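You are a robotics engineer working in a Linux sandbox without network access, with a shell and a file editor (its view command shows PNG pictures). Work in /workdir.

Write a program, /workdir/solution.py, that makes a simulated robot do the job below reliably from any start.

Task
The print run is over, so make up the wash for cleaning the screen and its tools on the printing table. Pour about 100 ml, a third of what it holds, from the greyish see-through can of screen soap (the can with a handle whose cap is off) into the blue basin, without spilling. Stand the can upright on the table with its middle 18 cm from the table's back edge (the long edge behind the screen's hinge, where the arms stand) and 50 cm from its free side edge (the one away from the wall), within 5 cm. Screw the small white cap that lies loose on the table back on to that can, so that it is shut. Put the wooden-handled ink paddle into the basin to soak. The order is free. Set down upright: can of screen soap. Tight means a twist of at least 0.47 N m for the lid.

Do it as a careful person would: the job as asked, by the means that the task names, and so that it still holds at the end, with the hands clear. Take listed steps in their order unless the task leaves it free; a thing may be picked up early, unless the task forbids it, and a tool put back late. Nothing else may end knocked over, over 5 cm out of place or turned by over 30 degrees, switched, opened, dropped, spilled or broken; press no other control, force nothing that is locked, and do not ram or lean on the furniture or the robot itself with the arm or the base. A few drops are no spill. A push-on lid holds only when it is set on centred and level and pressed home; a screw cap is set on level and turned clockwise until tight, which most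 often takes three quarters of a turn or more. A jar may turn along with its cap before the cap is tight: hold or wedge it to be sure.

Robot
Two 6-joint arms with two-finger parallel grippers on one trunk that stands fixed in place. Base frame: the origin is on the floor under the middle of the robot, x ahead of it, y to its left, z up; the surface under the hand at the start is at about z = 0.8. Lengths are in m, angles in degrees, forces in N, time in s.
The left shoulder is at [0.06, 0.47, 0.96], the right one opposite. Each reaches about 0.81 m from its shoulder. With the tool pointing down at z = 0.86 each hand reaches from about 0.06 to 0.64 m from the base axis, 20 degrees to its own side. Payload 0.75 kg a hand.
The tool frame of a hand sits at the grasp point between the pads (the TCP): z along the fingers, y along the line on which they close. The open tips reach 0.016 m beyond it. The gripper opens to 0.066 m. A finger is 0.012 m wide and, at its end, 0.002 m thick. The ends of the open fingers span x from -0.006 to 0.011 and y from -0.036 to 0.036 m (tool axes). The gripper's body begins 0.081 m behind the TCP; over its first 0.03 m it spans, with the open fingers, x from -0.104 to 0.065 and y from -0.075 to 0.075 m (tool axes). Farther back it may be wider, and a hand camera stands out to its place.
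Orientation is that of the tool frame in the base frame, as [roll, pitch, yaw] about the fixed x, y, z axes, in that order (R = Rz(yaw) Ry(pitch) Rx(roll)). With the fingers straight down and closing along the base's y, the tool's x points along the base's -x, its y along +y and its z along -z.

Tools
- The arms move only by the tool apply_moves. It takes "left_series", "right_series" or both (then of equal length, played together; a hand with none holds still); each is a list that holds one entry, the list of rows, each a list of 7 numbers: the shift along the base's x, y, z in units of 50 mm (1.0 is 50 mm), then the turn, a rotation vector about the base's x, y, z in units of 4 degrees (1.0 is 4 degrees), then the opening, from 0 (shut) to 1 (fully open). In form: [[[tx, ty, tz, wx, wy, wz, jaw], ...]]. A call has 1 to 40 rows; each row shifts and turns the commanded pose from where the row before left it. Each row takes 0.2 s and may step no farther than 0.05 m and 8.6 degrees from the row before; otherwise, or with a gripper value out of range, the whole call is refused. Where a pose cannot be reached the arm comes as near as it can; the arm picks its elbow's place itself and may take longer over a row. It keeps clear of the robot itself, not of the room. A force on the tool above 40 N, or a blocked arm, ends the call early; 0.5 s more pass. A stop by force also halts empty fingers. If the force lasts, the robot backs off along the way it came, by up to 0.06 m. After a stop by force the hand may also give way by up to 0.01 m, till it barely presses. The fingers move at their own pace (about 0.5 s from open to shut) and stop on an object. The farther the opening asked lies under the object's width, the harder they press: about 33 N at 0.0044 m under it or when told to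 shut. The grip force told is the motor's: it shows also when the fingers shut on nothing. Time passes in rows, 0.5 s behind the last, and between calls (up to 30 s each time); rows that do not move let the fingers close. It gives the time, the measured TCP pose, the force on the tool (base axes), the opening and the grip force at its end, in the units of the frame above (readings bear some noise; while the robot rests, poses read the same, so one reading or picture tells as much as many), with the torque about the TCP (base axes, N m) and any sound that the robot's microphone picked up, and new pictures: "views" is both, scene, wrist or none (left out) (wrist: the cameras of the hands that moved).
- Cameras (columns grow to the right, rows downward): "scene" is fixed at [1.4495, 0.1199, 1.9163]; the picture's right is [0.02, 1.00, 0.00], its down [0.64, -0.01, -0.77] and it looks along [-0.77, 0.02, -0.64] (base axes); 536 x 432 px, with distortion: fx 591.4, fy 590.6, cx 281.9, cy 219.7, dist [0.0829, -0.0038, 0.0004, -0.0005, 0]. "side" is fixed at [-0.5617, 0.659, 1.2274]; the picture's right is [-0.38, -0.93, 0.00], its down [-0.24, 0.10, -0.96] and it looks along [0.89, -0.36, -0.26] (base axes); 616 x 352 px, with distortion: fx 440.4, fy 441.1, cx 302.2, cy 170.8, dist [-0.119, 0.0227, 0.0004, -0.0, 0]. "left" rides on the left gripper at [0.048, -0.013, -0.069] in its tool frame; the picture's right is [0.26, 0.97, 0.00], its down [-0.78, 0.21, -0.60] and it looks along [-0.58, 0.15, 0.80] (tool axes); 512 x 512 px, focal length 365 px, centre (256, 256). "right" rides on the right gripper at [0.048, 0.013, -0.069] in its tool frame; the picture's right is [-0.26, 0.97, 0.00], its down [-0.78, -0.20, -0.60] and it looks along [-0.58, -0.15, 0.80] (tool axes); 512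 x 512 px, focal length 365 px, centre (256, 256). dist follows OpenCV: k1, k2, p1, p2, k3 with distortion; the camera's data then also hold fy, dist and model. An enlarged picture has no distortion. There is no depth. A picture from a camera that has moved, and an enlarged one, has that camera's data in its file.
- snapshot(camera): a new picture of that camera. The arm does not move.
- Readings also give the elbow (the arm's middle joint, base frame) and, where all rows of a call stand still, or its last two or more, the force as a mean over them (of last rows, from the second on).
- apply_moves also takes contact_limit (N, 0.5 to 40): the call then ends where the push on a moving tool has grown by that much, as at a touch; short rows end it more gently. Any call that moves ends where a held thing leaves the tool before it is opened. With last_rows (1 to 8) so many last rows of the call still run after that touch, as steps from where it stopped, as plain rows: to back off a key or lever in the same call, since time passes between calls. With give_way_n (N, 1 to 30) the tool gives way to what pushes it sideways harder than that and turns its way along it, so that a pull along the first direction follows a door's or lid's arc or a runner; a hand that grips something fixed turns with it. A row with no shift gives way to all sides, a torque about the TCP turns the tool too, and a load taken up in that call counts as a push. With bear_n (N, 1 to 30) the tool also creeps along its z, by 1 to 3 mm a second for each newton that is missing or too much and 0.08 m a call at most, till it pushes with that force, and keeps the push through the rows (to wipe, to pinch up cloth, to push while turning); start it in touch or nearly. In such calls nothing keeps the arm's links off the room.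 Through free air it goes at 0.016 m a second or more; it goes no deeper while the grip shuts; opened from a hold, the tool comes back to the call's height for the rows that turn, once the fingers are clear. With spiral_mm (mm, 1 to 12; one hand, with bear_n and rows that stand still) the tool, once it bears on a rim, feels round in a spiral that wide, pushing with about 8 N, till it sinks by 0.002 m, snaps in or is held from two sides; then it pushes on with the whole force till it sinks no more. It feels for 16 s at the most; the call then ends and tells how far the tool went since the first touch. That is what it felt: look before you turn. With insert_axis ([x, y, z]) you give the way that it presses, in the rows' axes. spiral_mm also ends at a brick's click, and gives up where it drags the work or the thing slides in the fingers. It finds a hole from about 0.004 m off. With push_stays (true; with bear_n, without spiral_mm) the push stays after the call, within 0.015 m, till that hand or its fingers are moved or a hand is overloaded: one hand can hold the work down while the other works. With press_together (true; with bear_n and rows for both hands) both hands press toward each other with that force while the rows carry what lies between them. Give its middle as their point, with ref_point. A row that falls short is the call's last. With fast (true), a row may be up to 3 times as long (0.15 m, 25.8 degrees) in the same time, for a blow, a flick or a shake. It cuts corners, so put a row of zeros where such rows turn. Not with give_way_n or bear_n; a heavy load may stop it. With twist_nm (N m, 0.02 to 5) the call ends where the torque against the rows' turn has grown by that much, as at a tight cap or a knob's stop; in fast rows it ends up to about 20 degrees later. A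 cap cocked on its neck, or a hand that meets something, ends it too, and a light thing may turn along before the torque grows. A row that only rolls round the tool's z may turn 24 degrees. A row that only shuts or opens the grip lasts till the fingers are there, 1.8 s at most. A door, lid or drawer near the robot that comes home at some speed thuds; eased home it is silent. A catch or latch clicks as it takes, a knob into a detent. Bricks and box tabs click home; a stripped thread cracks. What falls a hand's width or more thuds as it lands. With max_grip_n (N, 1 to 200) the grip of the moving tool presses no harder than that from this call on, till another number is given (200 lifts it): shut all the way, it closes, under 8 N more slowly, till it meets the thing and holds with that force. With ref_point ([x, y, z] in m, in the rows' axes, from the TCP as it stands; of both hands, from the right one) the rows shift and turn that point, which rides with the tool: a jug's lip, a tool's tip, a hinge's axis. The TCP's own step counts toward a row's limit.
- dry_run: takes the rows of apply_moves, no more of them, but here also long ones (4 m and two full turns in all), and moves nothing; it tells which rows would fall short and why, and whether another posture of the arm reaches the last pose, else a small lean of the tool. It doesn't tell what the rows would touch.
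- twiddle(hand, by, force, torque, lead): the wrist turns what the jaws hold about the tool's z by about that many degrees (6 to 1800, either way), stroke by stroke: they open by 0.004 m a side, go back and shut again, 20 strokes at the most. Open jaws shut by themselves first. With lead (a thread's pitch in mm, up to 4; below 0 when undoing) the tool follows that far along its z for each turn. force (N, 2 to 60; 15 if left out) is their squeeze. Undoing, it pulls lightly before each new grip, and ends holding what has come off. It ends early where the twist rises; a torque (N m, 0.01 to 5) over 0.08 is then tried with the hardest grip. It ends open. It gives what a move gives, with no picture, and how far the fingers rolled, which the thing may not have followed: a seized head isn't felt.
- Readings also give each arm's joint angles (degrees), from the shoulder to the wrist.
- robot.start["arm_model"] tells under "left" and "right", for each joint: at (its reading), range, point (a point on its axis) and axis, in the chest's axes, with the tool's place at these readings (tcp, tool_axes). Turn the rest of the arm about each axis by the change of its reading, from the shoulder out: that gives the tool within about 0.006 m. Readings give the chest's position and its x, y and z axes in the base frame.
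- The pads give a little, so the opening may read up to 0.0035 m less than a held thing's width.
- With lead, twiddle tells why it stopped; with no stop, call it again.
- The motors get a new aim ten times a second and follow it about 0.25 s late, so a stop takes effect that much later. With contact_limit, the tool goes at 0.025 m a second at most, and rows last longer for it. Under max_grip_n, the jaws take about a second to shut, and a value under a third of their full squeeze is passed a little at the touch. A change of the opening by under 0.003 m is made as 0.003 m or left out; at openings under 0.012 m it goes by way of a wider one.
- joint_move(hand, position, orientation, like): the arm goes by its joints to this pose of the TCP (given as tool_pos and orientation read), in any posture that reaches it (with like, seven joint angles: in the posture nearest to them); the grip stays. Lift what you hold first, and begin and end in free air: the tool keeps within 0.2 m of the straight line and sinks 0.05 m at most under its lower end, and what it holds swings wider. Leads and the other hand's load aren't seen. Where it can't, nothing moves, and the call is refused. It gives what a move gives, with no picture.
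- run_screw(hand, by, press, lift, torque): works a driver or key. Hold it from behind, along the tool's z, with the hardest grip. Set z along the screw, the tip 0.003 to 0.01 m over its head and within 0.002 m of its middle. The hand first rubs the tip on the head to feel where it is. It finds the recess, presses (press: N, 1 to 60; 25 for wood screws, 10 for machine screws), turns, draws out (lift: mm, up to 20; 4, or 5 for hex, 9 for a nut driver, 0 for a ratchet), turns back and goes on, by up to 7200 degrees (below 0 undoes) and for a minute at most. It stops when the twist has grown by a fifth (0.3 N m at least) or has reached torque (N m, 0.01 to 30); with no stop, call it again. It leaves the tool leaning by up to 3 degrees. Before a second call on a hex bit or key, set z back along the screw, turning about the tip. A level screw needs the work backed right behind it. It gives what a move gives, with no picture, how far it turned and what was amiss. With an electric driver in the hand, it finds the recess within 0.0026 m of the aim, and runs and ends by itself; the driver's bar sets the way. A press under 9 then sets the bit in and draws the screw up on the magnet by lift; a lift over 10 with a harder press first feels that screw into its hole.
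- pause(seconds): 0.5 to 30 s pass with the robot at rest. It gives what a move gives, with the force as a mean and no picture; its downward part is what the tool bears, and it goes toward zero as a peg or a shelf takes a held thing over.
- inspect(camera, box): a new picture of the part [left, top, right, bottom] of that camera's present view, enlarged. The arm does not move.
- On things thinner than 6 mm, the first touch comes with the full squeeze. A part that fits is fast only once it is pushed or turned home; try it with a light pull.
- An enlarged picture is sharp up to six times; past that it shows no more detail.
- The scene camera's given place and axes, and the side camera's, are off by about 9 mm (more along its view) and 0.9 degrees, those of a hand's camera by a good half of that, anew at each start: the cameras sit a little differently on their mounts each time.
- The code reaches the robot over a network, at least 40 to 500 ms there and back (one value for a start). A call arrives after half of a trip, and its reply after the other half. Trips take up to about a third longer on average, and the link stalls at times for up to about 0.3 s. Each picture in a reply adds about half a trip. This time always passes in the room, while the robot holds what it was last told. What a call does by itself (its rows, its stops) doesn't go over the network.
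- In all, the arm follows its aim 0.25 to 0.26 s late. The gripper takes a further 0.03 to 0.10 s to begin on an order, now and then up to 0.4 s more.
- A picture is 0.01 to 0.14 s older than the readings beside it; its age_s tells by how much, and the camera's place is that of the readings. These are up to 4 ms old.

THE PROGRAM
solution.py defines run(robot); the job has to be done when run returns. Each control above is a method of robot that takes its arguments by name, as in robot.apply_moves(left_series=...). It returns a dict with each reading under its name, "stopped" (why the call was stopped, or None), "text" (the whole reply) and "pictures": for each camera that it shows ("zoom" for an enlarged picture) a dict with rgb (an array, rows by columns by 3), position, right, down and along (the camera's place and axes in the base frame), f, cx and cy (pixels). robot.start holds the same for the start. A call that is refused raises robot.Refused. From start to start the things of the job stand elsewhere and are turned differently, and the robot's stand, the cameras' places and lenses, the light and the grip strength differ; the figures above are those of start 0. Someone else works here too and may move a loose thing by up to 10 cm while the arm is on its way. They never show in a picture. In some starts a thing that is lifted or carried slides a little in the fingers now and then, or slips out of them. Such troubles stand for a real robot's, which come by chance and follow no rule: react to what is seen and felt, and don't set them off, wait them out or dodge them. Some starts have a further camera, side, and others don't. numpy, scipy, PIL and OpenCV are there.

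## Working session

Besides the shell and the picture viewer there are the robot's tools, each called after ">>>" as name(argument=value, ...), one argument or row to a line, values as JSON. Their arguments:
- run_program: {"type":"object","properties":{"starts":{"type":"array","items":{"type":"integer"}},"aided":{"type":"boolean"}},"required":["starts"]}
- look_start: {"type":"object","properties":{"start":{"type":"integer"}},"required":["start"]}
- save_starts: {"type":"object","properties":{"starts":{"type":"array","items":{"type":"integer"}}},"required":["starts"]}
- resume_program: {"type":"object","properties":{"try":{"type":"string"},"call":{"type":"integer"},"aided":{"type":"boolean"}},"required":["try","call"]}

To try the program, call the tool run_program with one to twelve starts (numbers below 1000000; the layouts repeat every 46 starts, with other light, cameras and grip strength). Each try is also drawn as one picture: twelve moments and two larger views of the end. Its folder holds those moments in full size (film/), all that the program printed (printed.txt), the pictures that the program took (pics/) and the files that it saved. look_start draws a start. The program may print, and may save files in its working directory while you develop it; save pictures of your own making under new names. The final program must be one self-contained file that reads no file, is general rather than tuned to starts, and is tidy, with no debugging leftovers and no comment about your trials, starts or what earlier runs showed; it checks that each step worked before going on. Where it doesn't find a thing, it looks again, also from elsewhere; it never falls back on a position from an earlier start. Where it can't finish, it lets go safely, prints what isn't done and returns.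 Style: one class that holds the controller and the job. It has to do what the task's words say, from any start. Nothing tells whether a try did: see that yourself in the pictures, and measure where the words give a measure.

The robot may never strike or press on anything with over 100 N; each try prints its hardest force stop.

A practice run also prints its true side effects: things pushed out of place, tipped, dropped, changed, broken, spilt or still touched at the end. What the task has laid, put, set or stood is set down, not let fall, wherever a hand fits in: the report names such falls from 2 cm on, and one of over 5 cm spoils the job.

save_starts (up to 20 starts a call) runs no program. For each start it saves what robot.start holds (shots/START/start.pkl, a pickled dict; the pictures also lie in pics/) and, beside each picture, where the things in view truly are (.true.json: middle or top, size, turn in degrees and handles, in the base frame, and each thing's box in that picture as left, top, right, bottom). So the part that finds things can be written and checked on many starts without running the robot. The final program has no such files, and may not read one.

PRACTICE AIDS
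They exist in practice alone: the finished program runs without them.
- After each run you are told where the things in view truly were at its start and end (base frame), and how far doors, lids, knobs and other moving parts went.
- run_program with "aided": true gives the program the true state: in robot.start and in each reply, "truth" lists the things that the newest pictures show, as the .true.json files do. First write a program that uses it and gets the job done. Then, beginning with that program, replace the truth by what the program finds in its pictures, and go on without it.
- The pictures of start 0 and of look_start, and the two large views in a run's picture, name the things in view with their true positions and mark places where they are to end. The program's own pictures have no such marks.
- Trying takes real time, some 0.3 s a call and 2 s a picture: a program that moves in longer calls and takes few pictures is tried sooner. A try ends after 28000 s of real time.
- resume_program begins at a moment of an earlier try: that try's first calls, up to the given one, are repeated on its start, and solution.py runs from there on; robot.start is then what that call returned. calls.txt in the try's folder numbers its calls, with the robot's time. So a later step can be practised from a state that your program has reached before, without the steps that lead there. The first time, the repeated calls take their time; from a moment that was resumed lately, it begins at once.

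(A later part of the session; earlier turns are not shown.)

```bash
cd /workdir && ls && ls runs | tail -30 && wc -l src/*.py && cat mk.sh
```

```text
base.py
cur.py
dev.py
dev_old.py
e1.py
e10.py
e11.py
e12.py
e13.py
e14.py
e15.py
e16.py
e17.py
e2.py
e3.py
e4.py
e5.py
e6.py
e7.py
e8.py
e9.py
ed.py
f1.py
f2.py
inhand.pkl
k1.py
last.sh
lev.py
lib.py
m1.py
mk.sh
mont.py
mouth.pkl
n.sh
nom.pkl
o1.py
off.py
p1.py
pics
q1.py
q10.py
q11.py
q12.py
q13.py
q14.py
q15.py
q16.py
q17.py
q18.py
q19.py
q2.py
q20.py
q21.py
q21all.sh
q22.py
q23.py
q24.py
q25.py
q26.py
q27.py
q28.py
q29.py
q3.py
q30.py
q31.py
q32.py
q33.py
q34.py
q35.py
q36.py
q37.py
q38.py
q39.py
q4.py
q40.py
q41.py
q42.py
q43.py
q44.py
q45.py
q46.py
q47.py
q48.py
q49.py
q5.py
q50.py
q51.py
q52.py
q53.py
q54.py
q6.py
q7.py
q8.py
q9.py
reg.py
rel.sh
runs
shots
sm.sh
sol_before_tidy.py
solution.py
src
src_bak_a
src_bak_b
src_bak_c
src_bak_d
start0
tab.py
tops.pkl
tops_ref.pkl
v
030_start144
030_start145
030_start146
030_start86
030_start87
030_start90
031_start1001
031_start1002
031_start1003
031_start1004
031_start1005
031_start1006
031_start1007
031_start1008
031_start1009
031_start1010
031_start1011
031_start1012
032_start1009
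032_start1013
032_start1014
032_start1015
032_start1016
032_start1017
032_start1018
032_start1019
032_start1020
032_start1021
032_start1055
032_start1101
  111 src/a_const.py
  284 src/a_head.py
  417 src/b_1motion.py
  158 src/b_2sight.py
  184 src/b_3can.py
  131 src/b_4pour.py
  180 src/b_5pick.py
  164 src/b_6cap.py
   27 src/b_7job.py
    3 src/z_run.py
 1659 total
#!/bin/bash
cd /workdir; cat src/a_head.py > solution.py; for f in src/a_const.py src/b_*.py; do cat $f >> solution.py; done
if [ -n "$1" ]; then cat dev.py $1 >> solution.py; else cat src/z_run.py >> solution.py; fi
python3 -c "import ast;ast.parse(open('solution.py').read())"; cp solution.py cur.py
```

```bash
cd /workdir && cat src/a_head.py src/a_const.py src/b_1motion.py
```

```text
"""Make up the screen wash: pour the soap, soak the paddle, cap the can and stand it in its place.

The arms' readings are off by millimetres and degrees, so the hand cameras are located on the
speckled table top, and all poses are planned in the frame of that map. Lengths in m, angles in degrees.
"""
from contextlib import suppress
from types import SimpleNamespace

import cv2
import numpy as np
from scipy.ndimage import map_coordinates
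from scipy.optimize import least_squares
from scipy.spatial.transform import Rotation

UP = np.array([0.0, 0.0, 1.0])
SIDE = {"left": 1, "right": -1}
TURNS = np.arange(0, 360, 15)

# The arm: link lengths, the upper arm's built-in bend, and the joint ranges that are used.
UPPER_ARM, FOREARM, HAND, UPPER_BEND = 0.3059, 0.3, 0.2, 11.31
JOINT_LOW = np.array([-170, -100, 20, -170, 3, -170])
JOINT_HIGH = np.array([170, 66, 172, 170, 122, 170])
ROLL_END = 160
# The angles of the elbow, without and with load, and of the wrist down to which an arm moves with ease.
FREE_BEND, LOADED_BEND, WRIST_BEND = 52, 72, 21

# The hand in tool axes: the fingertips' corners, and the point between the pads that holds flat things.
OPENING, TIP = 0.066, 0.0168
TIP_CORNERS = np.array([[x, 0, TIP] for x in (-0.002, 0.008)])
PINCH = np.array([0.003, 0, 0.011])
# Points on the outside of the open hand: fingers; body, the bracket on its back and wrist.
FINGER_POINTS = np.array([[x, side * y, z] for side in (-1, 1) for x, y, z in
                          ((0.003, 0.036, TIP), (0.018, 0.052, -0.03), (-0.018, 0.045, -0.03))])
BODY_POINTS = np.array([[x, y, z] for z in (-0.081, -0.135) for x, y in
                        ((0.065, -0.03), (0.065, 0.03), (0.03, -0.075), (0.03, 0.075), (-0.035, -0.075),
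                         (-0.035, 0.075), (-0.104, -0.03), (-0.104, 0.03), (-0.06, 0), (0, 0))]
                       + [[x, y, z] for z in (-0.18, -0.24) for x, y in ((0.04, 0), (-0.04, 0), (0, 0.04), (0, -0.04))])
HAND_POINTS = np.vstack([FINGER_POINTS, BODY_POINTS])

# The table's height, the front of the arms' platform, and the depth of the strip that is free for the job.
TABLE_Z, PLATFORM_EDGE, FREE_DEPTH = 0.8, 0.22, 0.29
# Places from which the left hand looks over the table (x, y, z, heading, lean); the right one mirrors them.
SURVEY = [(0.26, 0.36, 1.16, -10, -11), (0.28, 0.125, 1.115, -15, -7), (0.39, 0.16, 1.06, -30, -6),
          (0.45, 0.30, 1.08, -75, -5)]
SURVEY_SHIFTS = np.array([[0, 0, 0], [-0.015, 0.02, -0.02], [0.02, 0.04, -0.015]])

# The sizes of the things, and their widths where they are gripped.
BASIN_RADIUS, BASIN_FLOOR, BASIN_HEIGHT = 0.15, 0.11, 0.113
CAN_HEIGHT, CAN_RADIUS = 0.163, 0.055
CAP_RADIUS, CAP_HEIGHT, CAP_SEAT, THREAD_PITCH = 0.019, 0.016, 0.169, 0.003
PADDLE_HALF, PADDLE_PINCH = 0.11, -0.02
WIDTH = {"neck": 0.03, "handle": 0.016, "cap": 0.036, "paddle": 0.019}
# The can, its handle on the x side: points just inside it, along its handle, and on its body's outline.
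CAN_POINTS = np.array([[reach * np.cos(angle), reach * np.sin(angle), z] for z in (0.006, 0.045, 0.085, 0.117)
                       for angle, reach in zip(np.radians(TURNS[::3]), (0.039, 0.049) * 4)]
                      + [[x, y, 0.16] for x, y in ((0.013, 0), (0, 0.013), (-0.013, 0), (0, -0.013))])
HANDLE_POINTS = np.array([[x, 0, z] for x, z in ((0.04, 0.139), (0.048, 0.138), (0.056, 0.135), (0.062, 0.129),
                                                 (0.064, 0.12), (0.064, 0.11), (0.064, 0.1), (0.06, 0.09))])
CAN_OUTLINE = np.array([[x * (0.025 + 0.018 * np.cos(angle)), y * (0.025 + 0.018 * np.sin(angle)), z]
                        for x in (-1, 1) for y in (-1, 1) for z in (0.004, 0.116)
                        for angle in np.radians([0, 30, 60, 90])])
# Round edges as they show: weight, depth under the top, radius of the bright and of the dark side, least contrast.
MOUTH_RINGS = [(0.5, 0, 0.0157, 0.0146, 0.05), (0.5, 0, 0.0157, 0.0168, 0.05), (0.3, 0.02, 0.0155, 0.0131, 0.4)]
CAP_RINGS = [(1, 0, 0.018, 0.02, 0.4)]

# Grips on the can's neck, all closing along a level line: lean, roll, height of the TCP. The last is for pouring.
NECK_GRIPS = np.array([(0, 180, 0.161), (20, 0, 0.161), (20, 180, 0.161), (40, 180, 0.16), (60, 180, 0.157),
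                       (75, 180, 0.154)])
# The height at which the can is carried, the arm's sag under it, and the length of a pinch's straight approach.
LIFT, SAG, APPROACH = 0.04, 0.035, 0.11
# What one more move of the can costs in a plan.
MOVE_PRICE = 0.5

# The can's place, from the corner of the table's back edge and free side edge.
GOAL = np.array([0.18, 0.5, 0])
# Millilitres: to pour, to the square metre of the pool's radius, and to the degree of the can's tilt.
DOSE, POOL_VOLUME, TILT_VOLUME = 100, 8200, 13.5
# Twists in N m: where the cap begins to bind, where it counts as tight, and where turning ends.
SNUG_TWIST, TIGHT_TWIST, FIRM_TWIST = 0.3, 0.55, 0.8


# ---- geometry ----

def turn(vector):
    """Rotation matrices of rotation vectors in degrees."""
    vector = np.asarray(vector, float)
    return Rotation.from_rotvec(np.radians(vector.reshape(-1, 3))).as_matrix().reshape(*vector.shape, 3)


def turn_of(matrix):
    return np.degrees(Rotation.from_matrix(matrix).as_rotvec())


def spin(angle):
    """Rotation about the upright."""
    return turn(np.multiply.outer(angle, UP))


def nod(angle):
    return turn(np.multiply.outer(angle, [0, 1, 0]))


def heading(angle):
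    angle = np.radians(angle)
    return np.stack([np.cos(angle), np.sin(angle), np.zeros_like(angle)], -1)


def bearing(vector):
    return np.degrees(np.arctan2(vector[..., 1], vector[..., 0]))


def wrap(angle):
    return (angle + 180.0) % 360.0 - 180.0


def span(a, b):
    """Distance seen from above."""
    return np.hypot(a[..., 0] - b[..., 0], a[..., 1] - b[..., 1])


def at_height(point, height):
    return point * [1, 1, 0] + np.multiply.outer(TABLE_Z + height, UP)


def combinations(*choices):
    """Flat arrays that together run through all combinations of the choices."""
    return [axis.ravel() for axis in np.meshgrid(*choices, indexing="ij")]


def attitude(toward, lean=0.0, roll=0.0):
    """Tool axes for fingers that point down and lean toward a heading; unrolled, the camera is below them."""
    return spin(toward) @ nod(180 - lean) @ spin(roll)


# ---- the arms ----

def shoulder(hand):
    return np.array([0.06, 0.47 * SIDE[hand], 0.96])


def joints_for(hand, p, R):
    """The six joint angles for tool poses; where a pose is too far, the elbow is out of its range."""
    w = p - HAND * R[..., 2] - shoulder(hand)
    d = np.clip(np.linalg.norm(w, axis=-1), 0.02, UPPER_ARM + FOREARM - 1e-6)
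    slope = np.arctan2(np.hypot(w[..., 0], w[..., 1]), w[..., 2])
    upper = np.degrees(slope - np.arccos((UPPER_ARM**2 + d * d - FOREARM**2) / (2 * UPPER_ARM * d)))
    fore = np.degrees(slope + np.arccos((FOREARM**2 + d * d - UPPER_ARM**2) / (2 * FOREARM * d)))
    M = np.swapaxes(spin(bearing(w)) @ nod(fore), -1, -2) @ R
    wrist = np.degrees([np.arctan2(M[..., 1, 2], M[..., 0, 2]), np.arccos(np.clip(M[..., 2, 2], -1, 1)),
                        np.arctan2(M[..., 2, 1], -M[..., 2, 0])])
    return np.stack([bearing(w), upper - UPPER_BEND, fore - upper + UPPER_BEND, *wrist], -1)


def joint_margin(q):
    """How many degrees the joints stay inside their ranges."""
    return np.minimum(q - JOINT_LOW, JOINT_HIGH - q).min(-1)


def pose_for(hand, q):
    """Tool poses at joint angles."""
    base = spin(q[..., 0])
    fore = base @ nod(q[..., 1] + q[..., 2])
    R = fore @ spin(q[..., 3]) @ nod(q[..., 4]) @ spin(q[..., 5])
    elbow = shoulder(hand) + UPPER_ARM * (base @ nod(q[..., 1] + UPPER_BEND))[..., 2]
    return elbow + FOREARM * fore[..., 2] + HAND * R[..., 2], R


def between(a, b, step, step_turn, least=1):
    """Evenly spaced poses from after a up to b."""
    shift, swing = b[0] - a[0], turn_of(b[1] @ a[1].T)
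    count = int(np.ceil(max(1, least, np.linalg.norm(shift) / step, np.linalg.norm(swing) / step_turn)))
    return [(a[0] + shift * k / count, turn(swing * k / count) @ a[1]) for k in range(1, count + 1)]


def in_pose(p, R, points):
    """Points of a body, for each of its poses."""
    return p[..., None, :] + points @ np.swapaxes(R, -1, -2)


# ---- pictures ----

def camera(picture):
    u, _, v = np.linalg.svd(np.column_stack([picture["right"], picture["down"], picture["along"]]))
    return SimpleNamespace(p=np.array(picture["position"], float), R=u @ v, f=picture["f"],
                           c=np.array([picture["cx"], picture["cy"]]) - 0.5, rgb=picture["rgb"])


def placed(cam, p, R):
    return SimpleNamespace(**{**vars(cam), "p": p, "R": R})


def nudged(cam, x):
    return placed(cam, cam.p + x[:3], turn(x[3:]) @ cam.R)


def project(cam, points):
    local = (points - cam.p) @ cam.R
    return cam.c + cam.f * local[..., :2] / np.maximum(local[..., 2:], 1e-3)


def on_plane(cam, pixels, height=0.0):
    """Where the rays of pixels meet the level plane at a height over the table."""
    flat = (pixels - cam.c) / cam.f
    rays = np.concatenate([flat, np.ones_like(flat[..., :1])], -1) @ cam.R.T
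    return cam.p + rays * (TABLE_Z + height - cam.p[2]) / np.minimum(rays[..., 2:], -1e-3)


def sample(image, pixels, outside=None):
    """Bilinear values of a one-channel image."""
    mode = {"mode": "nearest"} if outside is None else {"cval": outside}
    return map_coordinates(image, [pixels[..., 1], pixels[..., 0]], order=1, output=np.float32, **mode)


def blur(image, sigma):
    return cv2.GaussianBlur(image, (0, 0), sigma)


def grid(x0, x1, y0, y1, step, height=0.0):
    """Points of a level raster: rows along x, columns along y."""
    x, y = np.meshgrid(np.arange(x0, x1, step), np.arange(y0, y1, step), indexing="ij")
    return np.dstack([x, y, np.full_like(x, TABLE_Z + height)])


def rectify(cam, image, points):
    """An image of the camera resampled at a raster of points, and where those are in view."""
    pixels = project(cam, points).astype(np.float32)
    seen = cv2.remap(cam.clear, pixels, None, cv2.INTER_NEAREST) > 0
    return cv2.remap(image, pixels, None, cv2.INTER_LINEAR), seen


def finger_corners(side, width):
    """Outline of a finger in tool axes: root and tip of its near edge, tip and root of its far edge."""
    y = side * width / 2
    near, far = np.array([0.0079, y + side * 0.0022, TIP]), np.array([-0.0019, y, TIP])
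    return np.array([near + 0.06 * np.array([0.2153, side * 0.3959, -1]), near,
                     far, far + 0.075 * np.array([-0.3425, side * 0.091, -1])])


def table_features(cam, step=0.001):
    """Pixels, descriptors and supposed places of the speckles that a picture shows on the table."""
    points = grid(0.22, 0.70, max(-0.6, cam.p[1] - 0.45), min(0.7, cam.p[1] + 0.45), step)
    height = cam.p[2] - TABLE_Z
    grey = cv2.cvtColor(cam.rgb, cv2.COLOR_RGB2GRAY).astype(np.float32)
    flat, seen = rectify(cam, blur(grey, max(0.3, 0.35 * step * cam.f / height)), points)
    seen &= np.linalg.norm(points - cam.p, axis=2) < min(0.65, 3.2 * height)
    mask = cv2.erode(seen.astype(np.uint8), np.ones((7, 7), np.uint8))
    weight = mask.astype(np.float32)
    mean = blur(flat * weight, 15) / (blur(weight, 15) + 1e-3)
    flat = np.where(seen, np.clip(100 * flat / (mean + 1), 0, 255), 100).astype(np.uint8)
    sift = cv2.SIFT_create(contrastThreshold=0.015)
    spots = {(round(k.pt[0], 1), round(k.pt[1], 1)): k for k in sift.detect(flat, mask)}
    for spot in spots.values():
        spot.angle = 0
    spots, words = sift.compute(flat, list(spots.values()))
    if not spots:
        return SimpleNamespace(pixels=np.zeros((0, 2)), words=np.zeros((0, 128), np.float32), places=np.zeros((0, 3)))
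    places = points[0, 0] + step * np.array([[k.pt[1] - 0.25, k.pt[0] - 0.25, 0] for k in spots])
    return SimpleNamespace(pixels=project(cam, places), words=words, places=places)


def match_features(a, b, reach=0.08):
    """Index pairs of features that are alike, near each other and agree with one plane."""
    none = np.zeros(0, int), np.zeros(0, int)
    if min(len(a.words), len(b.words)) < 15:
        return none
    pa, pb = a.places[:, :2].astype(np.float32), b.places[:, :2].astype(np.float32)
    pairs = []
    for start in range(0, len(pa), 400):
        rows = slice(start, start + 400)
        cost = (a.words[rows] ** 2).sum(1)[:, None] + (b.words**2).sum(1) - 2 * a.words[rows] @ b.words.T
        cost[np.hypot(pa[rows, :1] - pb[:, 0], pa[rows, 1:] - pb[:, 1]) > reach] = 1e9
        best, least = cost.argmin(1), cost.min(1)
        cost[np.hypot(pb[best, :1] - pb[:, 0], pb[best, 1:] - pb[:, 1]) < 0.004] = 1e9
        good = np.flatnonzero((least < 0.64 * cost.min(1)) & (least < 1e8))
        pairs.append(np.column_stack([good + start, best[good]]))
    i, j = np.vstack(pairs).T
    if len(i) < 15:
        return none
    plane, agree = cv2.findHomography(pa[i], pb[j], cv2.RANSAC, 0.0012)
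    if plane is None or agree.sum() < 15:
        return none
    return i[agree.ravel() > 0], j[agree.ravel() > 0]


def best_of(score, start, reach, step, rounds=3):
    """A grid search that closes in on the best parameters; gives them and their score."""
    best, reach, step = (np.array(values, float) for values in (start, reach, step))
    for _ in range(rounds):
        offsets = [size * np.arange(-count, count + 1) for size, count in zip(step, np.round(reach / step))]
        trials = best + np.column_stack(combinations(*offsets))
        scores = np.concatenate([score(part) for part in np.array_split(trials, len(trials) // 2000 + 1)])
        best, reach, step = trials[scores.argmax()], np.minimum(reach, step), step / 2
    return best, scores.max()


def by_turn(costs):
    """From costs by place and heading of a hand: costs by place, turn of the can, and heading before that turn."""
    return np.stack([np.roll(costs, -k, 1) for k in range(costs.shape[1])], 1)


def mosaic(cams, channel, points):
    """The mean of a channel of several pictures at a level raster, and where any of them shows it."""
    total, weight = np.zeros((2, *points.shape[:2]), np.float32)
    for cam in cams:
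        values, seen = rectify(cam, getattr(cam, channel), points)
        share = seen * ((cam.p[2] - points[..., 2]) / np.linalg.norm(points - cam.p, axis=2)) ** 4
        total += share * values
        weight += share
    return total / (weight + 1e-6), weight > 0.01


def match_flat(view, points, pattern, size, angles=(0,), near=None):
    """Place, turn and likeness of the best fit of a flat pattern to the seen part of a level raster."""
    seen = view[1].astype(np.float32)
    image, step = view[0] * seen, points[1, 0, 0] - points[0, 0, 0]
    steps = step * np.arange(-round(size / step), round(size / step) + 1)
    local = np.dstack([*np.meshgrid(steps, steps, indexing="ij"), np.zeros((len(steps),) * 2)])
    best = None
    for angle in angles:
        along, across, _ = np.moveaxis(local @ spin(angle), 2, 0)
        values, used = pattern(along, across)
< truncated lines 322-519 >
...   end = joints_for(hand, *self.as_read(hand, pose))
        if joint_margin(end) < -10:
            raise RuntimeError(f"the {hand} arm cannot reach a place")
        end = np.clip(end, JOINT_LOW, JOINT_HIGH)
        shares = np.linspace(0, 1, int(np.abs(end - start).max()) + 12)[:, None]
        hump = np.minimum(1, 3.5 * np.sin(np.pi * shares))
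        q = start + shares * (end - start)
        q += np.maximum(FREE_BEND + 5 - q[:, 2:3], 0) * hump * [0, -0.8, 1, 0, 0, 0]
        best = None
        for arch in (0, 4, 8, 12, 18, 25, 35):
            p, R = pose_for(hand, q - arch * hump * [0, 1, 0, 0, 0, 0])
            if arch and span(p - HAND * R[..., 2], shoulder(hand)).min() < 0.08:
                break
            room = self.room(in_pose(*self.as_true(hand, (p, R)), HAND_POINTS))
            spare = (room - np.minimum(0.04, min(room[0], room[-1]) - 0.003)).min()
            if best is None or spare > best[0]:
                best = spare, list(zip(p, R))
            if spare >= 0:
                break
        aims, way = [self.aim[hand]], best[1]
        for now, following in zip(way, way[1:] + [None]):
            if following is None or len(between(aims[-1], following, 0.04, 8.0)) > 1:
                aims += between(aims[-1], now, 0.04, 8.0)
        return aims[1:]

    def travel(self, hand, pose, rest=0):
        """Take an empty or lightly loaded hand to a pose; if it is stopped, it rises, draws in and tries again."""
        for _ in range(4):
            through = self.play(hand, self.arched_way(hand, pose), rest=rest)
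            p, R = self.where(hand)
            if through or (np.linalg.norm(p - pose[0]) < 0.015 and np.linalg.norm(turn_of(R @ pose[1].T)) < 6):
                return
            inward = np.interp(self.joints(hand)[2], [30, LOADED_BEND], [0.06, 0])
            self.shift(hand, 0.04 * UP + inward * heading(bearing(shoulder(hand) - p)))
        raise RuntimeError(f"the {hand} arm was stopped on its way")

    def reach(self, hand, pose, within=0.0015, tries=5, step=0.015):
        """Go straight to a pose and take out what sag and friction leave between the hand and it."""
        for _ in range(tries):
            p, R = self.where(hand)
            miss, swing = pose[0] - p, turn_of(pose[1] @ R.T)
            if np.linalg.norm(miss) < within and np.linalg.norm(swing) < 600 * within:
                return True
            p, R = self.as_true(hand, self.aim[hand])
            gain = 1.0 if np.linalg.norm(miss) > 0.012 else 0.8
            if not self.follow(hand, [(p + gain * miss, turn(gain * swing) @ R)], step=step, rest=1):
                break
        return False

    def touch_down(self, hand, pose):
        """Reach a pose just over the table. Fingertips that meet the table sooner are not pressed on to it."""
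        self.reach(hand, pose, tries=1)
        for _ in range(3):
            level, aimed = self.where(hand)[0][2], self.aim[hand][0][2]
            self.reach(hand, pose, tries=1)
            asked = aimed - self.aim[hand][0][2]
            if asked > 0.003 and level - self.where(hand)[0][2] < asked / 4:
                self.shift(hand, (asked + 0.003) * UP, rest=1)
                break

    def grip(self, hand, opening):
        """Open or shut the fingers; gives the width at which they end."""
        self.jaw[hand] = float(np.clip(opening / OPENING, 0, 1))
        if not self.play(hand, [], rest=4):
            self.play(hand, [], rest=4)
        return self.width(hand)

    def seize(self, hand, width):
        """Shut the fingers. True if they meet something of the width expected."""
        self.taken[hand] = self.where(hand)
        return abs(self.grip(hand, 0) - width) < 0.004

    def holds(self, hand):
        return self.jaw[hand] == 0 and self.width(hand) > 0.008

    def rise(self, hand, level):
        """Raise a hand to a level, however much its arm sags. It stops if it loses what it holds."""
        loaded = self.holds(hand)
        for _ in range(4):
            missing = level - self.where(hand)[0][2]
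            if missing < 0.008 or self.holds(hand) != loaded:
                break
            self.shift(hand, (missing + 0.01) * UP, step=0.015, rest=1)

    def bring(self, hand, pose, **options):
        """Reach a pose with the held thing; a hand that has lost it stays where it is."""
        if self.holds(hand):
            self.reach(hand, pose, **options)

    def let_go(self, hand, opening=OPENING):
        self.grip(hand, opening)
        self.jaw[hand] = 1.0
        p, R = self.where(hand)
        self.rise(hand, min(self.hover(p, R)[2], p[2] + 0.14))

    def put_back(self, hand):
        """Return what a hand holds to where it was taken, and let go."""
        p, (home, home_R) = self.where(hand)[0], self.taken[hand]
        if self.holds(hand) and np.linalg.norm(p - home) > 0.02:
            height = p[2] - TABLE_Z + 0.04
            self.rise(hand, TABLE_Z + height)
            self.travel(hand, (at_height(home, height), home_R))
            self.bring(hand, (home + 0.02 * UP, home_R), tries=2)
            self.bring(hand, (home, home_R), tries=2)
        self.let_go(hand)

    def make_room_for(self, hand):
        other, = set(SIDE) - {hand}
        if not self.holds(other):
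            self.park(other)

    def park(self, hand):
        place = np.array([0.27, 0.45 * SIDE[hand], 1.12])
        if np.linalg.norm(self.where(hand)[0] - place) > 0.04:
            self.travel(hand, (place, attitude(0)))

    # ---- locating the hand cameras ----

    def picture(self, hand):
        """A picture of a hand camera, placed in the tool's axes, with its fingers masked."""
        cam = camera(self.call("snapshot", camera=hand)["pictures"][hand])
        p, R = self.reading(hand)
        cam = placed(cam, *(self.mount[hand] or (R.T @ (cam.p - p), R.T @ cam.R)))
        cam.hand, cam.reading, cam.width = hand, (p, R), self.width(hand)
        return self.masked(cam)

    @staticmethod
    def masked(cam):
        cam.clear = np.ones(cam.rgb.shape[:2], np.uint8)
        for side in (-1, 1):
            corners = finger_corners(side, cam.width)
            roots = corners[[0, 3]] + [0, side * 0.03, 0]
            outline = cv2.convexHull(project(cam, np.vstack([corners, roots])).astype(np.int32))
            cv2.fillConvexPoly(cam.clear, outline, 0)
        cam.clear = cv2.erode(cam.clear, np.ones((9, 9), np.uint8), borderValue=0)
        return cam

    def in_room(self, cam):
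        p, R = self.as_true(cam.hand, cam.reading)
        return placed(cam, p + R @ cam.p, R @ cam.R)

    def learn_error(self, cam):
        """From a located picture: how far its hand truly is from where it was read."""
        mount_p, mount_R = self.mount[cam.hand]
        R = cam.R @ mount_R.T
        self.error[cam.hand] = cam.p - R @ mount_p - cam.reading[0], R @ cam.reading[1].T

    def learn_mount(self, pictures):
        """Find how a camera sits on its hand from the outline of the open fingers."""
        cam = pictures[0]
        shade = blur(np.mean([np.log(c.rgb.mean(2) + 10) for c in pictures], 0).astype(np.float32), 0.8)
        points, onward = [], []
        for side in (-1, 1):
            root, near, far, far_root = finger_corners(side, OPENING)
            for a, b, first, last in ((root, near, 0.63, 0.97), (near, far, 0.3, 0.85), (far, far_root, 0.03, 0.53)):
                points += [a + t * (b - a) for t in np.linspace(first, last, 12)]
                onward += [side * (b - a) * 1e-3] * 12
        points, onward = np.array(points), np.array(onward)
        along = project(cam, points + onward) - project(cam, points)
        out = along[:, ::-1] * [-1, 1] / np.linalg.norm(along, axis=1)[:, None]
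        shifts = np.mgrid[-16:17:2, -16:17:2, -16:17:2].reshape(3, -1).T * 1e-3
        pixels = project(cam, points - shifts[:, None])
        sharpness = np.clip(sample(shade, pixels + 4 * out) - sample(shade, pixels - 4 * out), -0.5, 0.5)
        x, spread = np.r_[shifts[sharpness.mean(1).argmax()], 0, 0, 0], np.array([0.005] * 3 + [0.3] * 3)

        def misses(x, edge, sure):
            return np.r_[2 * sure * ((project(nudged(cam, x), points) - edge) * out).sum(1), x / spread]

        for reach in (9, 5, 3):
            steps = np.arange(-reach, reach + 0.1, 0.25)
            probes = project(nudged(cam, x), points)[:, None] + out[:, None] * steps[:, None]
            rise = sample(shade, probes + 0.7 * out[:, None]) - sample(shade, probes - 0.7 * out[:, None])
            edge, sure = probes[np.arange(len(points)), rise.argmax(1)], rise.max(1) > 0.1
            x = least_squares(misses, x, x_scale=spread, loss="soft_l1", args=(edge, sure)).x
        cam = nudged(cam, x)
        self.mount[cam.hand] = cam.p, cam.R

    def build_map(self, cams):
        """Fit the places of overlapping pictures to each other and keep their speckles as a map."""
        features = [table_features(cam) for cam in cams]
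        links = []
        for a in range(len(cams)):
            for b in range(a):
                i, j = match_features(features[a], features[b])
                keep = slice(None, None, len(i) // 60 + 1)
                if len(i) >= 25:
                    links.append((a, b, features[a].pixels[i[keep]], features[b].pixels[j[keep]]))
        spread = np.tile([0.005] * 3 + [4.0] * 3, len(cams))

        def misses(x):
            moved = [nudged(cam, part) for cam, part in zip(cams, x.reshape(-1, 6))]
            return [(project(moved[b], on_plane(moved[a], ua)) - ub).ravel() for a, b, ua, ub in links]

        x = np.zeros(len(spread))
        while links:
            x = least_squares(lambda x: np.concatenate(misses(x) + [x / spread]), x, x_scale=spread, max_nfev=20).x
            sizes = [np.sqrt(np.mean(miss**2)) for miss in misses(x)]
            if max(sizes) < 1.2:
                break
            del links[int(np.argmax(sizes))]
        linked = sorted({k for link in links for k in link[:2]})
        if {cams[k].hand for k in linked} != set(SIDE):
            raise RuntimeError("the hand cameras do not make out the table top")
        cams = [nudged(cam, part) for cam, part in zip(cams, x.reshape(-1, 6))]
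        self.map = SimpleNamespace(words=np.vstack([features[k].words for k in linked]),
                                   places=np.vstack([on_plane(cams[k], features[k].pixels) for k in linked]))
        for k in linked:
            self.learn_error(cams[k])
        return [cams[k] for k in linked]

    def look(self, hand):
        """A picture located on the map; where the table shows, it renews the hand's error."""
        cam = self.tinted(self.in_room(self.picture(hand)))
        found = table_features(cam)
        i, j = match_features(found, self.map)
        spread = np.array([0.008] * 3 + [2.5] * 3)

        def misses(x):
            return np.r_[(project(nudged(cam, x), self.map.places[j]) - found.pixels[i]).ravel(), x / spread]

        cam.located = False
        if len(i) >= 20:
            rough = least_squares(misses, np.zeros(6), x_scale=spread)
            fit = least_squares(misses, rough.x, x_scale=spread, loss="soft_l1")
            if np.median(np.abs(fit.fun)) < 1.0 and np.abs(fit.x / spread).max() < 6:
                cam = nudged(cam, fit.x)
                cam.located = True
                self.learn_error(cam)
        return cam

    def view(self, hand, target, eyes, costs):
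        """Look at a target from the cheapest of the camera places that the hand can take; None if there is none."""
        mount_p, mount_R = self.mount[hand]
        pixel_ray = mount_R @ [0, -0.28, 0.96]
        across = np.cross(pixel_ray, [0, 1, 0]) / np.linalg.norm(np.cross(pixel_ray, [0, 1, 0]))
        k, roll = combinations(np.arange(len(eyes)), np.arange(0, 360, 15))
        sight = target - eyes[k]
        slope = np.degrees(np.arctan2(np.hypot(sight[:, 0], sight[:, 1]), sight[:, 2]))
        R = spin(bearing(sight)) @ nod(slope) @ spin(roll) @ np.array([across, np.cross(pixel_ray, across), pixel_ray])
        p = eyes[k] - R @ mount_p
        q = joints_for(hand, *self.as_read(hand, (p, R)))
        cost = costs[k] + np.abs(q - self.joints(hand)).max(1) / 400 + np.maximum(FREE_BEND - q[:, 2], 0) ** 2 / 600
        cost[(joint_margin(q) < 4) | (q[:, 4] < WRIST_BEND - 5)] = np.inf
        cost[self.room(in_pose(p, R, HAND_POINTS)) < 0.03] = np.inf
        if not np.isfinite(cost.min()):
            return None
        self.travel(hand, (p[cost.argmin()], R[cost.argmin()]), rest=3)
        return self.look(hand)

    def view_from(self, hand, target, side, slope, distance, leeway=(60, 25, 0.12)):
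        """Look at a target from about a bearing, a slope over the level and a distance."""
        steps = combinations(np.linspace(-1, 1, 9), np.linspace(-1, 1, 5), np.linspace(0, 1, 3))
        sides, slopes, distances = (np.column_stack(steps) * leeway + [side, slope, distance]).T
        eyes = target + distances[:, None] * (spin(sides) @ nod(90 - slopes))[..., 2]
        return self.view(hand, target, eyes, np.square(steps).sum(0))

    def close_up(self, cam, target, half):
        """An enlarged picture of what a hand camera, still in place, shows round a target."""
        size = cam.rgb.shape[0]
        reach = min(max(half * cam.f / np.linalg.norm(target - cam.p), 43), size / 2)
        middle = np.clip(project(cam, target), reach, size - reach)
        box = [int(v) for v in (*(middle - reach), *(middle + reach))]
        zoom = camera(self.call("inspect", camera=cam.hand, box=box)["pictures"]["zoom"])
        zoom.hand, zoom.width = cam.hand, cam.width
        pixels = np.dstack(np.meshgrid(np.arange(zoom.rgb.shape[1]), np.arange(zoom.rgb.shape[0])))
        zoom.clear = (sample(cam.clear, cam.c + (pixels - zoom.c) * cam.f / zoom.f) > 0.5).astype(np.uint8)
        return self.tinted(placed(zoom, cam.p, cam.R))

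    def sweep(self, hand, take):
        """Pictures of the whole table by one hand, each time from somewhat other places."""
        cams, side = [], SIDE[hand]
        aside = SURVEY_SHIFTS[self.sweeps[hand] % len(SURVEY_SHIFTS)]
        self.sweeps[hand] += 1
        for other in SIDE:
            self.park(other)
        for *place, toward, lean in SURVEY:
            pose = (place + aside) * [1, side, 1], attitude(side * toward, lean)
            self.travel(hand, self.as_true(hand, pose), rest=2)
            cams.append(take(hand))
        return cams

    def survey(self):
        """Look over the table with both hands; calibrate their cameras and map the table."""
        cams = []
        for hand in SIDE:
            taken = self.sweep(hand, self.picture)
            self.learn_mount(taken)
            cams += [self.in_room(self.masked(placed(cam, *self.mount[hand]))) for cam in taken]
        cams = self.build_map(cams)
        self.learn_colour(cams)
        cams = [self.tinted(cam) for cam in cams]
        self.find_edges(cams)
        self.take_stock(cams)
```

```bash
cd /workdir && cat src/b_5pick.py src/b_7job.py src/z_run.py
```

```text
    # ---- the flat things: cap and paddle ----

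    @staticmethod
    def pinch_pose(place, R):
        """The hand that pinches a flat thing whose underside is at a place, its fingertips just higher than that."""
        lowest = ((TIP_CORNERS - PINCH) @ np.swapaxes(R, -1, -2))[..., 2].min(-1)
        return place + np.multiply.outer(0.002 - lowest, UP) - R @ PINCH, R

    def pinch_spot(self, name):
        thing = getattr(self, name)
        return thing.place + (name == "paddle") * PADDLE_PINCH * heading(thing.yaw)

    def pinches(self, name, most_lean):
        """The tool axes with which a flat thing can be pinched, and their costs."""
        ways = self.paddle.yaw + np.array([0, 180]) if name == "paddle" else TURNS
        toward, lean, roll = combinations(ways, np.arange(0, most_lean + 1, 7.5), (0, 180))
        R = attitude(toward, lean, roll)
        tips = in_pose(*self.pinch_pose(self.pinch_spot(name), R), FINGER_POINTS[::3]).reshape(-1, 3)
        clear = self.clear_of_cap(tips) if name == "paddle" else self.clear_of_paddle(tips)
        return R, lean / 100 + 2.0 * (clear.reshape(-1, 2).min(1) < 0.028)

    def pinch_costs(self, hand, p, R):
        return self.ease(hand, np.stack([p - APPROACH * R[..., 2], p, p + 0.1 * UP], -2), np.stack([R] * 3, -3), False)

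    def choose_pinch(self, p, R, costs, keep_clear=None):
        """The index of the cheapest pinch (its poses on the second axis); the can is moved if it hinders them all."""
        usable = np.flatnonzero(np.isfinite(costs))
        if not len(usable):
            raise RuntimeError("a thing lies out of reach")
        swept = np.vstack([HAND_POINTS, BODY_POINTS - APPROACH * UP])
        points = in_pose(p[usable], R[usable], swept).reshape(len(usable), -1, 3)
        low = points[..., 2] < TABLE_Z + CAN_HEIGHT + 0.03

        def costs_with(places):
            gap = np.where(low, span(points, places[:, None, None]), 1).min(-1)
            if keep_clear is not None:
                gap = np.minimum(gap, span(keep_clear.reshape(-1, 3), places[:, None]).min(-1, keepdims=True))
            return np.where(gap > 0.095, costs[usable] + 0.006 / np.clip(gap - 0.07, 0.025, 0.06), np.inf)

        self.arrange(lambda places, _: costs_with(places).min(1)[:, None])
        return usable[costs_with(self.can.place[None]).argmin()]

    def tint_at(self, name, cam):
        """How far a picture's hue is from the table's where a flat thing is to be pinched; shadows leave that alone."""
        ring = at_height(self.pinch_spot(name), 0.013) + 0.007 * heading(TURNS)
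        return abs(np.median(sample(cam.green, project(cam, ring), 0)))

    def pinch(self, name, hand, R):
        """Come down on a flat thing and take it. False if it is no longer where it was seen, or the grip fails."""
        planned = getattr(self, name)
        pose = self.pinch_pose(self.pinch_spot(name), R)
        self.make_room_for(hand)
        self.travel(hand, (pose[0] - APPROACH * R[:, 2], R), rest=2)
        for back, tries in ((0.055, 1), (0.015, 4)):
            cam = self.look(hand)
            found = getattr(self, "find_" + name)([cam], planned)
            if found is None or span(found.place, planned.place) > 0.025:
                break
            setattr(self, name, found)
            pose = self.pinch_pose(self.pinch_spot(name), spin(found.yaw - planned.yaw) @ R)
            self.reach(hand, (pose[0] - back * pose[1][:, 2], pose[1]), tries=tries)
        else:
            if self.tint_at(name, self.look(hand)) > self.tint_at(name, cam) - 0.055:
                self.touch_down(hand, pose)
                p, R = self.where(hand)
                self.pinched = SimpleNamespace(place=R.T @ (found.place - p), axes=R.T @ spin(found.yaw))
                if self.seize(hand, WIDTH[name]):
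                    return True
        self.failed[hand].append(pose)
        self.let_go(hand)
        return False

    def hand_for(self, place, axes):
        """The pose of the hand that has the pinched thing at a place and in given axes."""
        R = axes @ self.pinched.axes.T
        return place - R @ self.pinched.place, R

    def lay(self, name, hand, place, yaw):
        """Lay the pinched thing on the table."""
        for rise, tries in ((0.02, 2), (0.004, 3), (-0.001, 1)):
            self.bring(hand, self.hand_for(place + rise * UP, spin(yaw)), tries=tries)
            if rise > 0.01:
                self.look(hand)
        self.let_go(hand, WIDTH[name] + 0.02)
        found = getattr(self, "find_" + name)([self.look(hand)], SimpleNamespace(place=place, yaw=yaw))
        setattr(self, name, found)

    def shift_flat(self, name, place, swing=0):
        """Have the right hand lay a flat thing elsewhere, carrying it low unless the can cannot make way."""
        thing, (R, costs) = getattr(self, name), self.pinches(name, 45)
        share = np.linspace(0, 1, 5)
        places = thing.place + share[:, None] * (place - thing.place)
        spots = places + spin(share * swing) @ (self.pinch_spot(name) - thing.place)
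        p, R = self.pinch_pose(spots, spin(share * swing) @ R[:, None])
        costs = costs + self.pinch_costs("right", p, R).max(1) + self.ease("right", p, R, False)
        half = (name == "paddle") * PADDLE_HALF
        ends = in_pose(places, spin(thing.yaw + share * swing), np.outer([-1, 1], [half, 0, 0]))
        try:
            k, height = self.choose_pinch(p, R, costs, ends), 0.045
        except RuntimeError:
            k, height = self.choose_pinch(p[:, ::4], R[:, ::4], costs, ends[::4]), CAN_HEIGHT + 0.04
        if not self.pinch(name, "right", R[k, 0]):
            return self.look_round()
        yaws = getattr(self, name).yaw + share * swing
        self.follow("right", [self.hand_for(spot + height * UP, spin(yaw)) for spot, yaw in zip(places, yaws)])
        if self.holds("right"):
            return self.lay(name, "right", place, yaws[-1])
        self.let_go("right")
        return self.look_round()

    def basin_room(self, points):
        """The least distance of points (on the last axis) from the basin's wall and rim."""
        radius, height = span(points, self.basin), points[..., 2] - TABLE_Z
        wall = np.interp(height, [0, BASIN_HEIGHT], [BASIN_FLOOR, BASIN_RADIUS - 0.005])
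        return np.maximum(height - BASIN_HEIGHT, wall - radius).min(-1)

    def paddle_way(self, yaw):
        """Places and axes of the paddle from over where it lies, to over the basin and down to its floor."""
        share = np.minimum(np.arange(9) / 6, 1)
        places = self.paddle.place + share[:, None] * (self.basin - self.paddle.place)
        heights = np.array([0.16, 0.2, 0.21, 0.21, 0.21, 0.21, 0.21, 0.1, 0.01])
        return at_height(places, heights), spin(self.paddle.yaw + share * wrap(yaw - self.paddle.yaw))

    def soaking_plans(self):
        """The pinches with which the left hand could take the paddle, their costs, and its heading in the basin."""
        R, costs = self.pinches("paddle", 37.5)
        p, R = self.pinch_pose(self.pinch_spot("paddle"), R)
        onward = []
        for yaw in TURNS:
            places, axes = self.paddle_way(yaw)
            swing = axes @ spin(-self.paddle.yaw)
            way = places + np.einsum("wij,gj->gwi", swing, p - self.paddle.place), swing @ R[:, None]
            room = self.basin_room(in_pose(way[0][:, -1], way[1][:, -1], HAND_POINTS))
            free = self.way_costs("left", way[0] + 0.015 * UP, way[1], False)
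            onward.append(np.where(room > 0.02, free + 0.004 / np.clip(room, 0.02, 0.05), np.inf))
        return p, R, costs + self.pinch_costs("left", p, R) + np.min(onward, 0), TURNS[np.argmin(onward, 0)]

    def sink_paddle(self, yaw):
        """Lay the pinched paddle on the basin's floor. True if it is then seen there."""
        def hand_way():
            return [self.hand_for(*pose) for pose in zip(*self.paddle_way(yaw))]

        self.rise("left", self.where("left")[0][2] + 0.08)
        over = self.holds("left") and self.follow("left", hand_way()[:-2], rest=2) and self.basin_view()
        self.park("right")
        self.look("left")
        if not (over and self.holds("left")):
            self.put_back("left")
            return False
        *_, high, low, floor = hand_way()
        self.bring("left", high, within=0.01, tries=1)
        self.bring("left", low, tries=2)
        self.bring("left", (floor[0] + 0.025 * UP, floor[1]), tries=3)
        self.bring("left", floor, within=0.004, tries=2)
        self.let_go("left", 0.045)
        cam = self.view_from("left", self.basin, bearing(shoulder("left") - self.basin), 80, 0.33, (90, 10, 0.06))
        self.paddle = cam and self.find_paddle([cam], SimpleNamespace(place=self.basin, yaw=yaw))
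        return self.paddle is not None

    def soak_paddle(self):
        """Put the paddle into the basin; where it lies badly for the left hand, the right one first passes it over."""
        passed = False
        for _ in range(7):
            self.need("paddle", "basin", "can")
            if span(self.paddle.place, self.basin) < 0.05:
                self.paddle = None
                self.stowed.add("paddle")
                return
            p, R, costs, yaws = self.soaking_plans()
            if np.isinf(costs.min()) or (costs.min() > 2.5 and not passed):
                passed = True
                place = np.array([self.back_edge + 0.07, min(0.03, self.basin[1] - 0.27), TABLE_Z])
                self.shift_flat("paddle", place, wrap(2 * (105 - self.paddle.yaw)) / 2)
                continue
            ends = self.paddle.place + np.outer([-1, 1], PADDLE_HALF * heading(self.paddle.yaw))
            k = self.choose_pinch(p[:, None], R[:, None], costs, ends)
            if not (self.pinch("paddle", "left", R[k]) and self.sink_paddle(yaws[k])):
                self.look_round()
        raise RuntimeError("the paddle did not get into the basin")

    def attempt(self, step):
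        """Run a step. If it cannot be finished, put back what the hands hold and give the reason."""
        try:
            step()
            return None
        except Exception as trouble:
            reason = str(trouble)
        for hand in ("right", "left"):
            if self.jaw[hand] < 1:
                with suppress(RuntimeError):
                    self.put_back(hand)
        return reason

    def do(self):
        """Survey the table and do the steps; what fails is tried once more after a look round."""
        steps = {"pour the soap": self.pour, "soak the paddle": self.soak_paddle,
                 "screw the cap on": self.cap_can, "stand the can in its place": self.stand_can}
        unseen = self.attempt(self.survey) and self.attempt(self.survey)
        for name, step in steps.items():
            reason = unseen or self.attempt(step)
            if reason and not (unseen or self.attempt(self.look_round) or self.attempt(step)):
                reason = None
            print(f"Not done: {name}, because {reason}." if reason else f"Done: {name}.")
        for hand in SIDE:
            with suppress(RuntimeError):
                self.park(hand)


def run(robot):
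    WashJob(robot).do()
```

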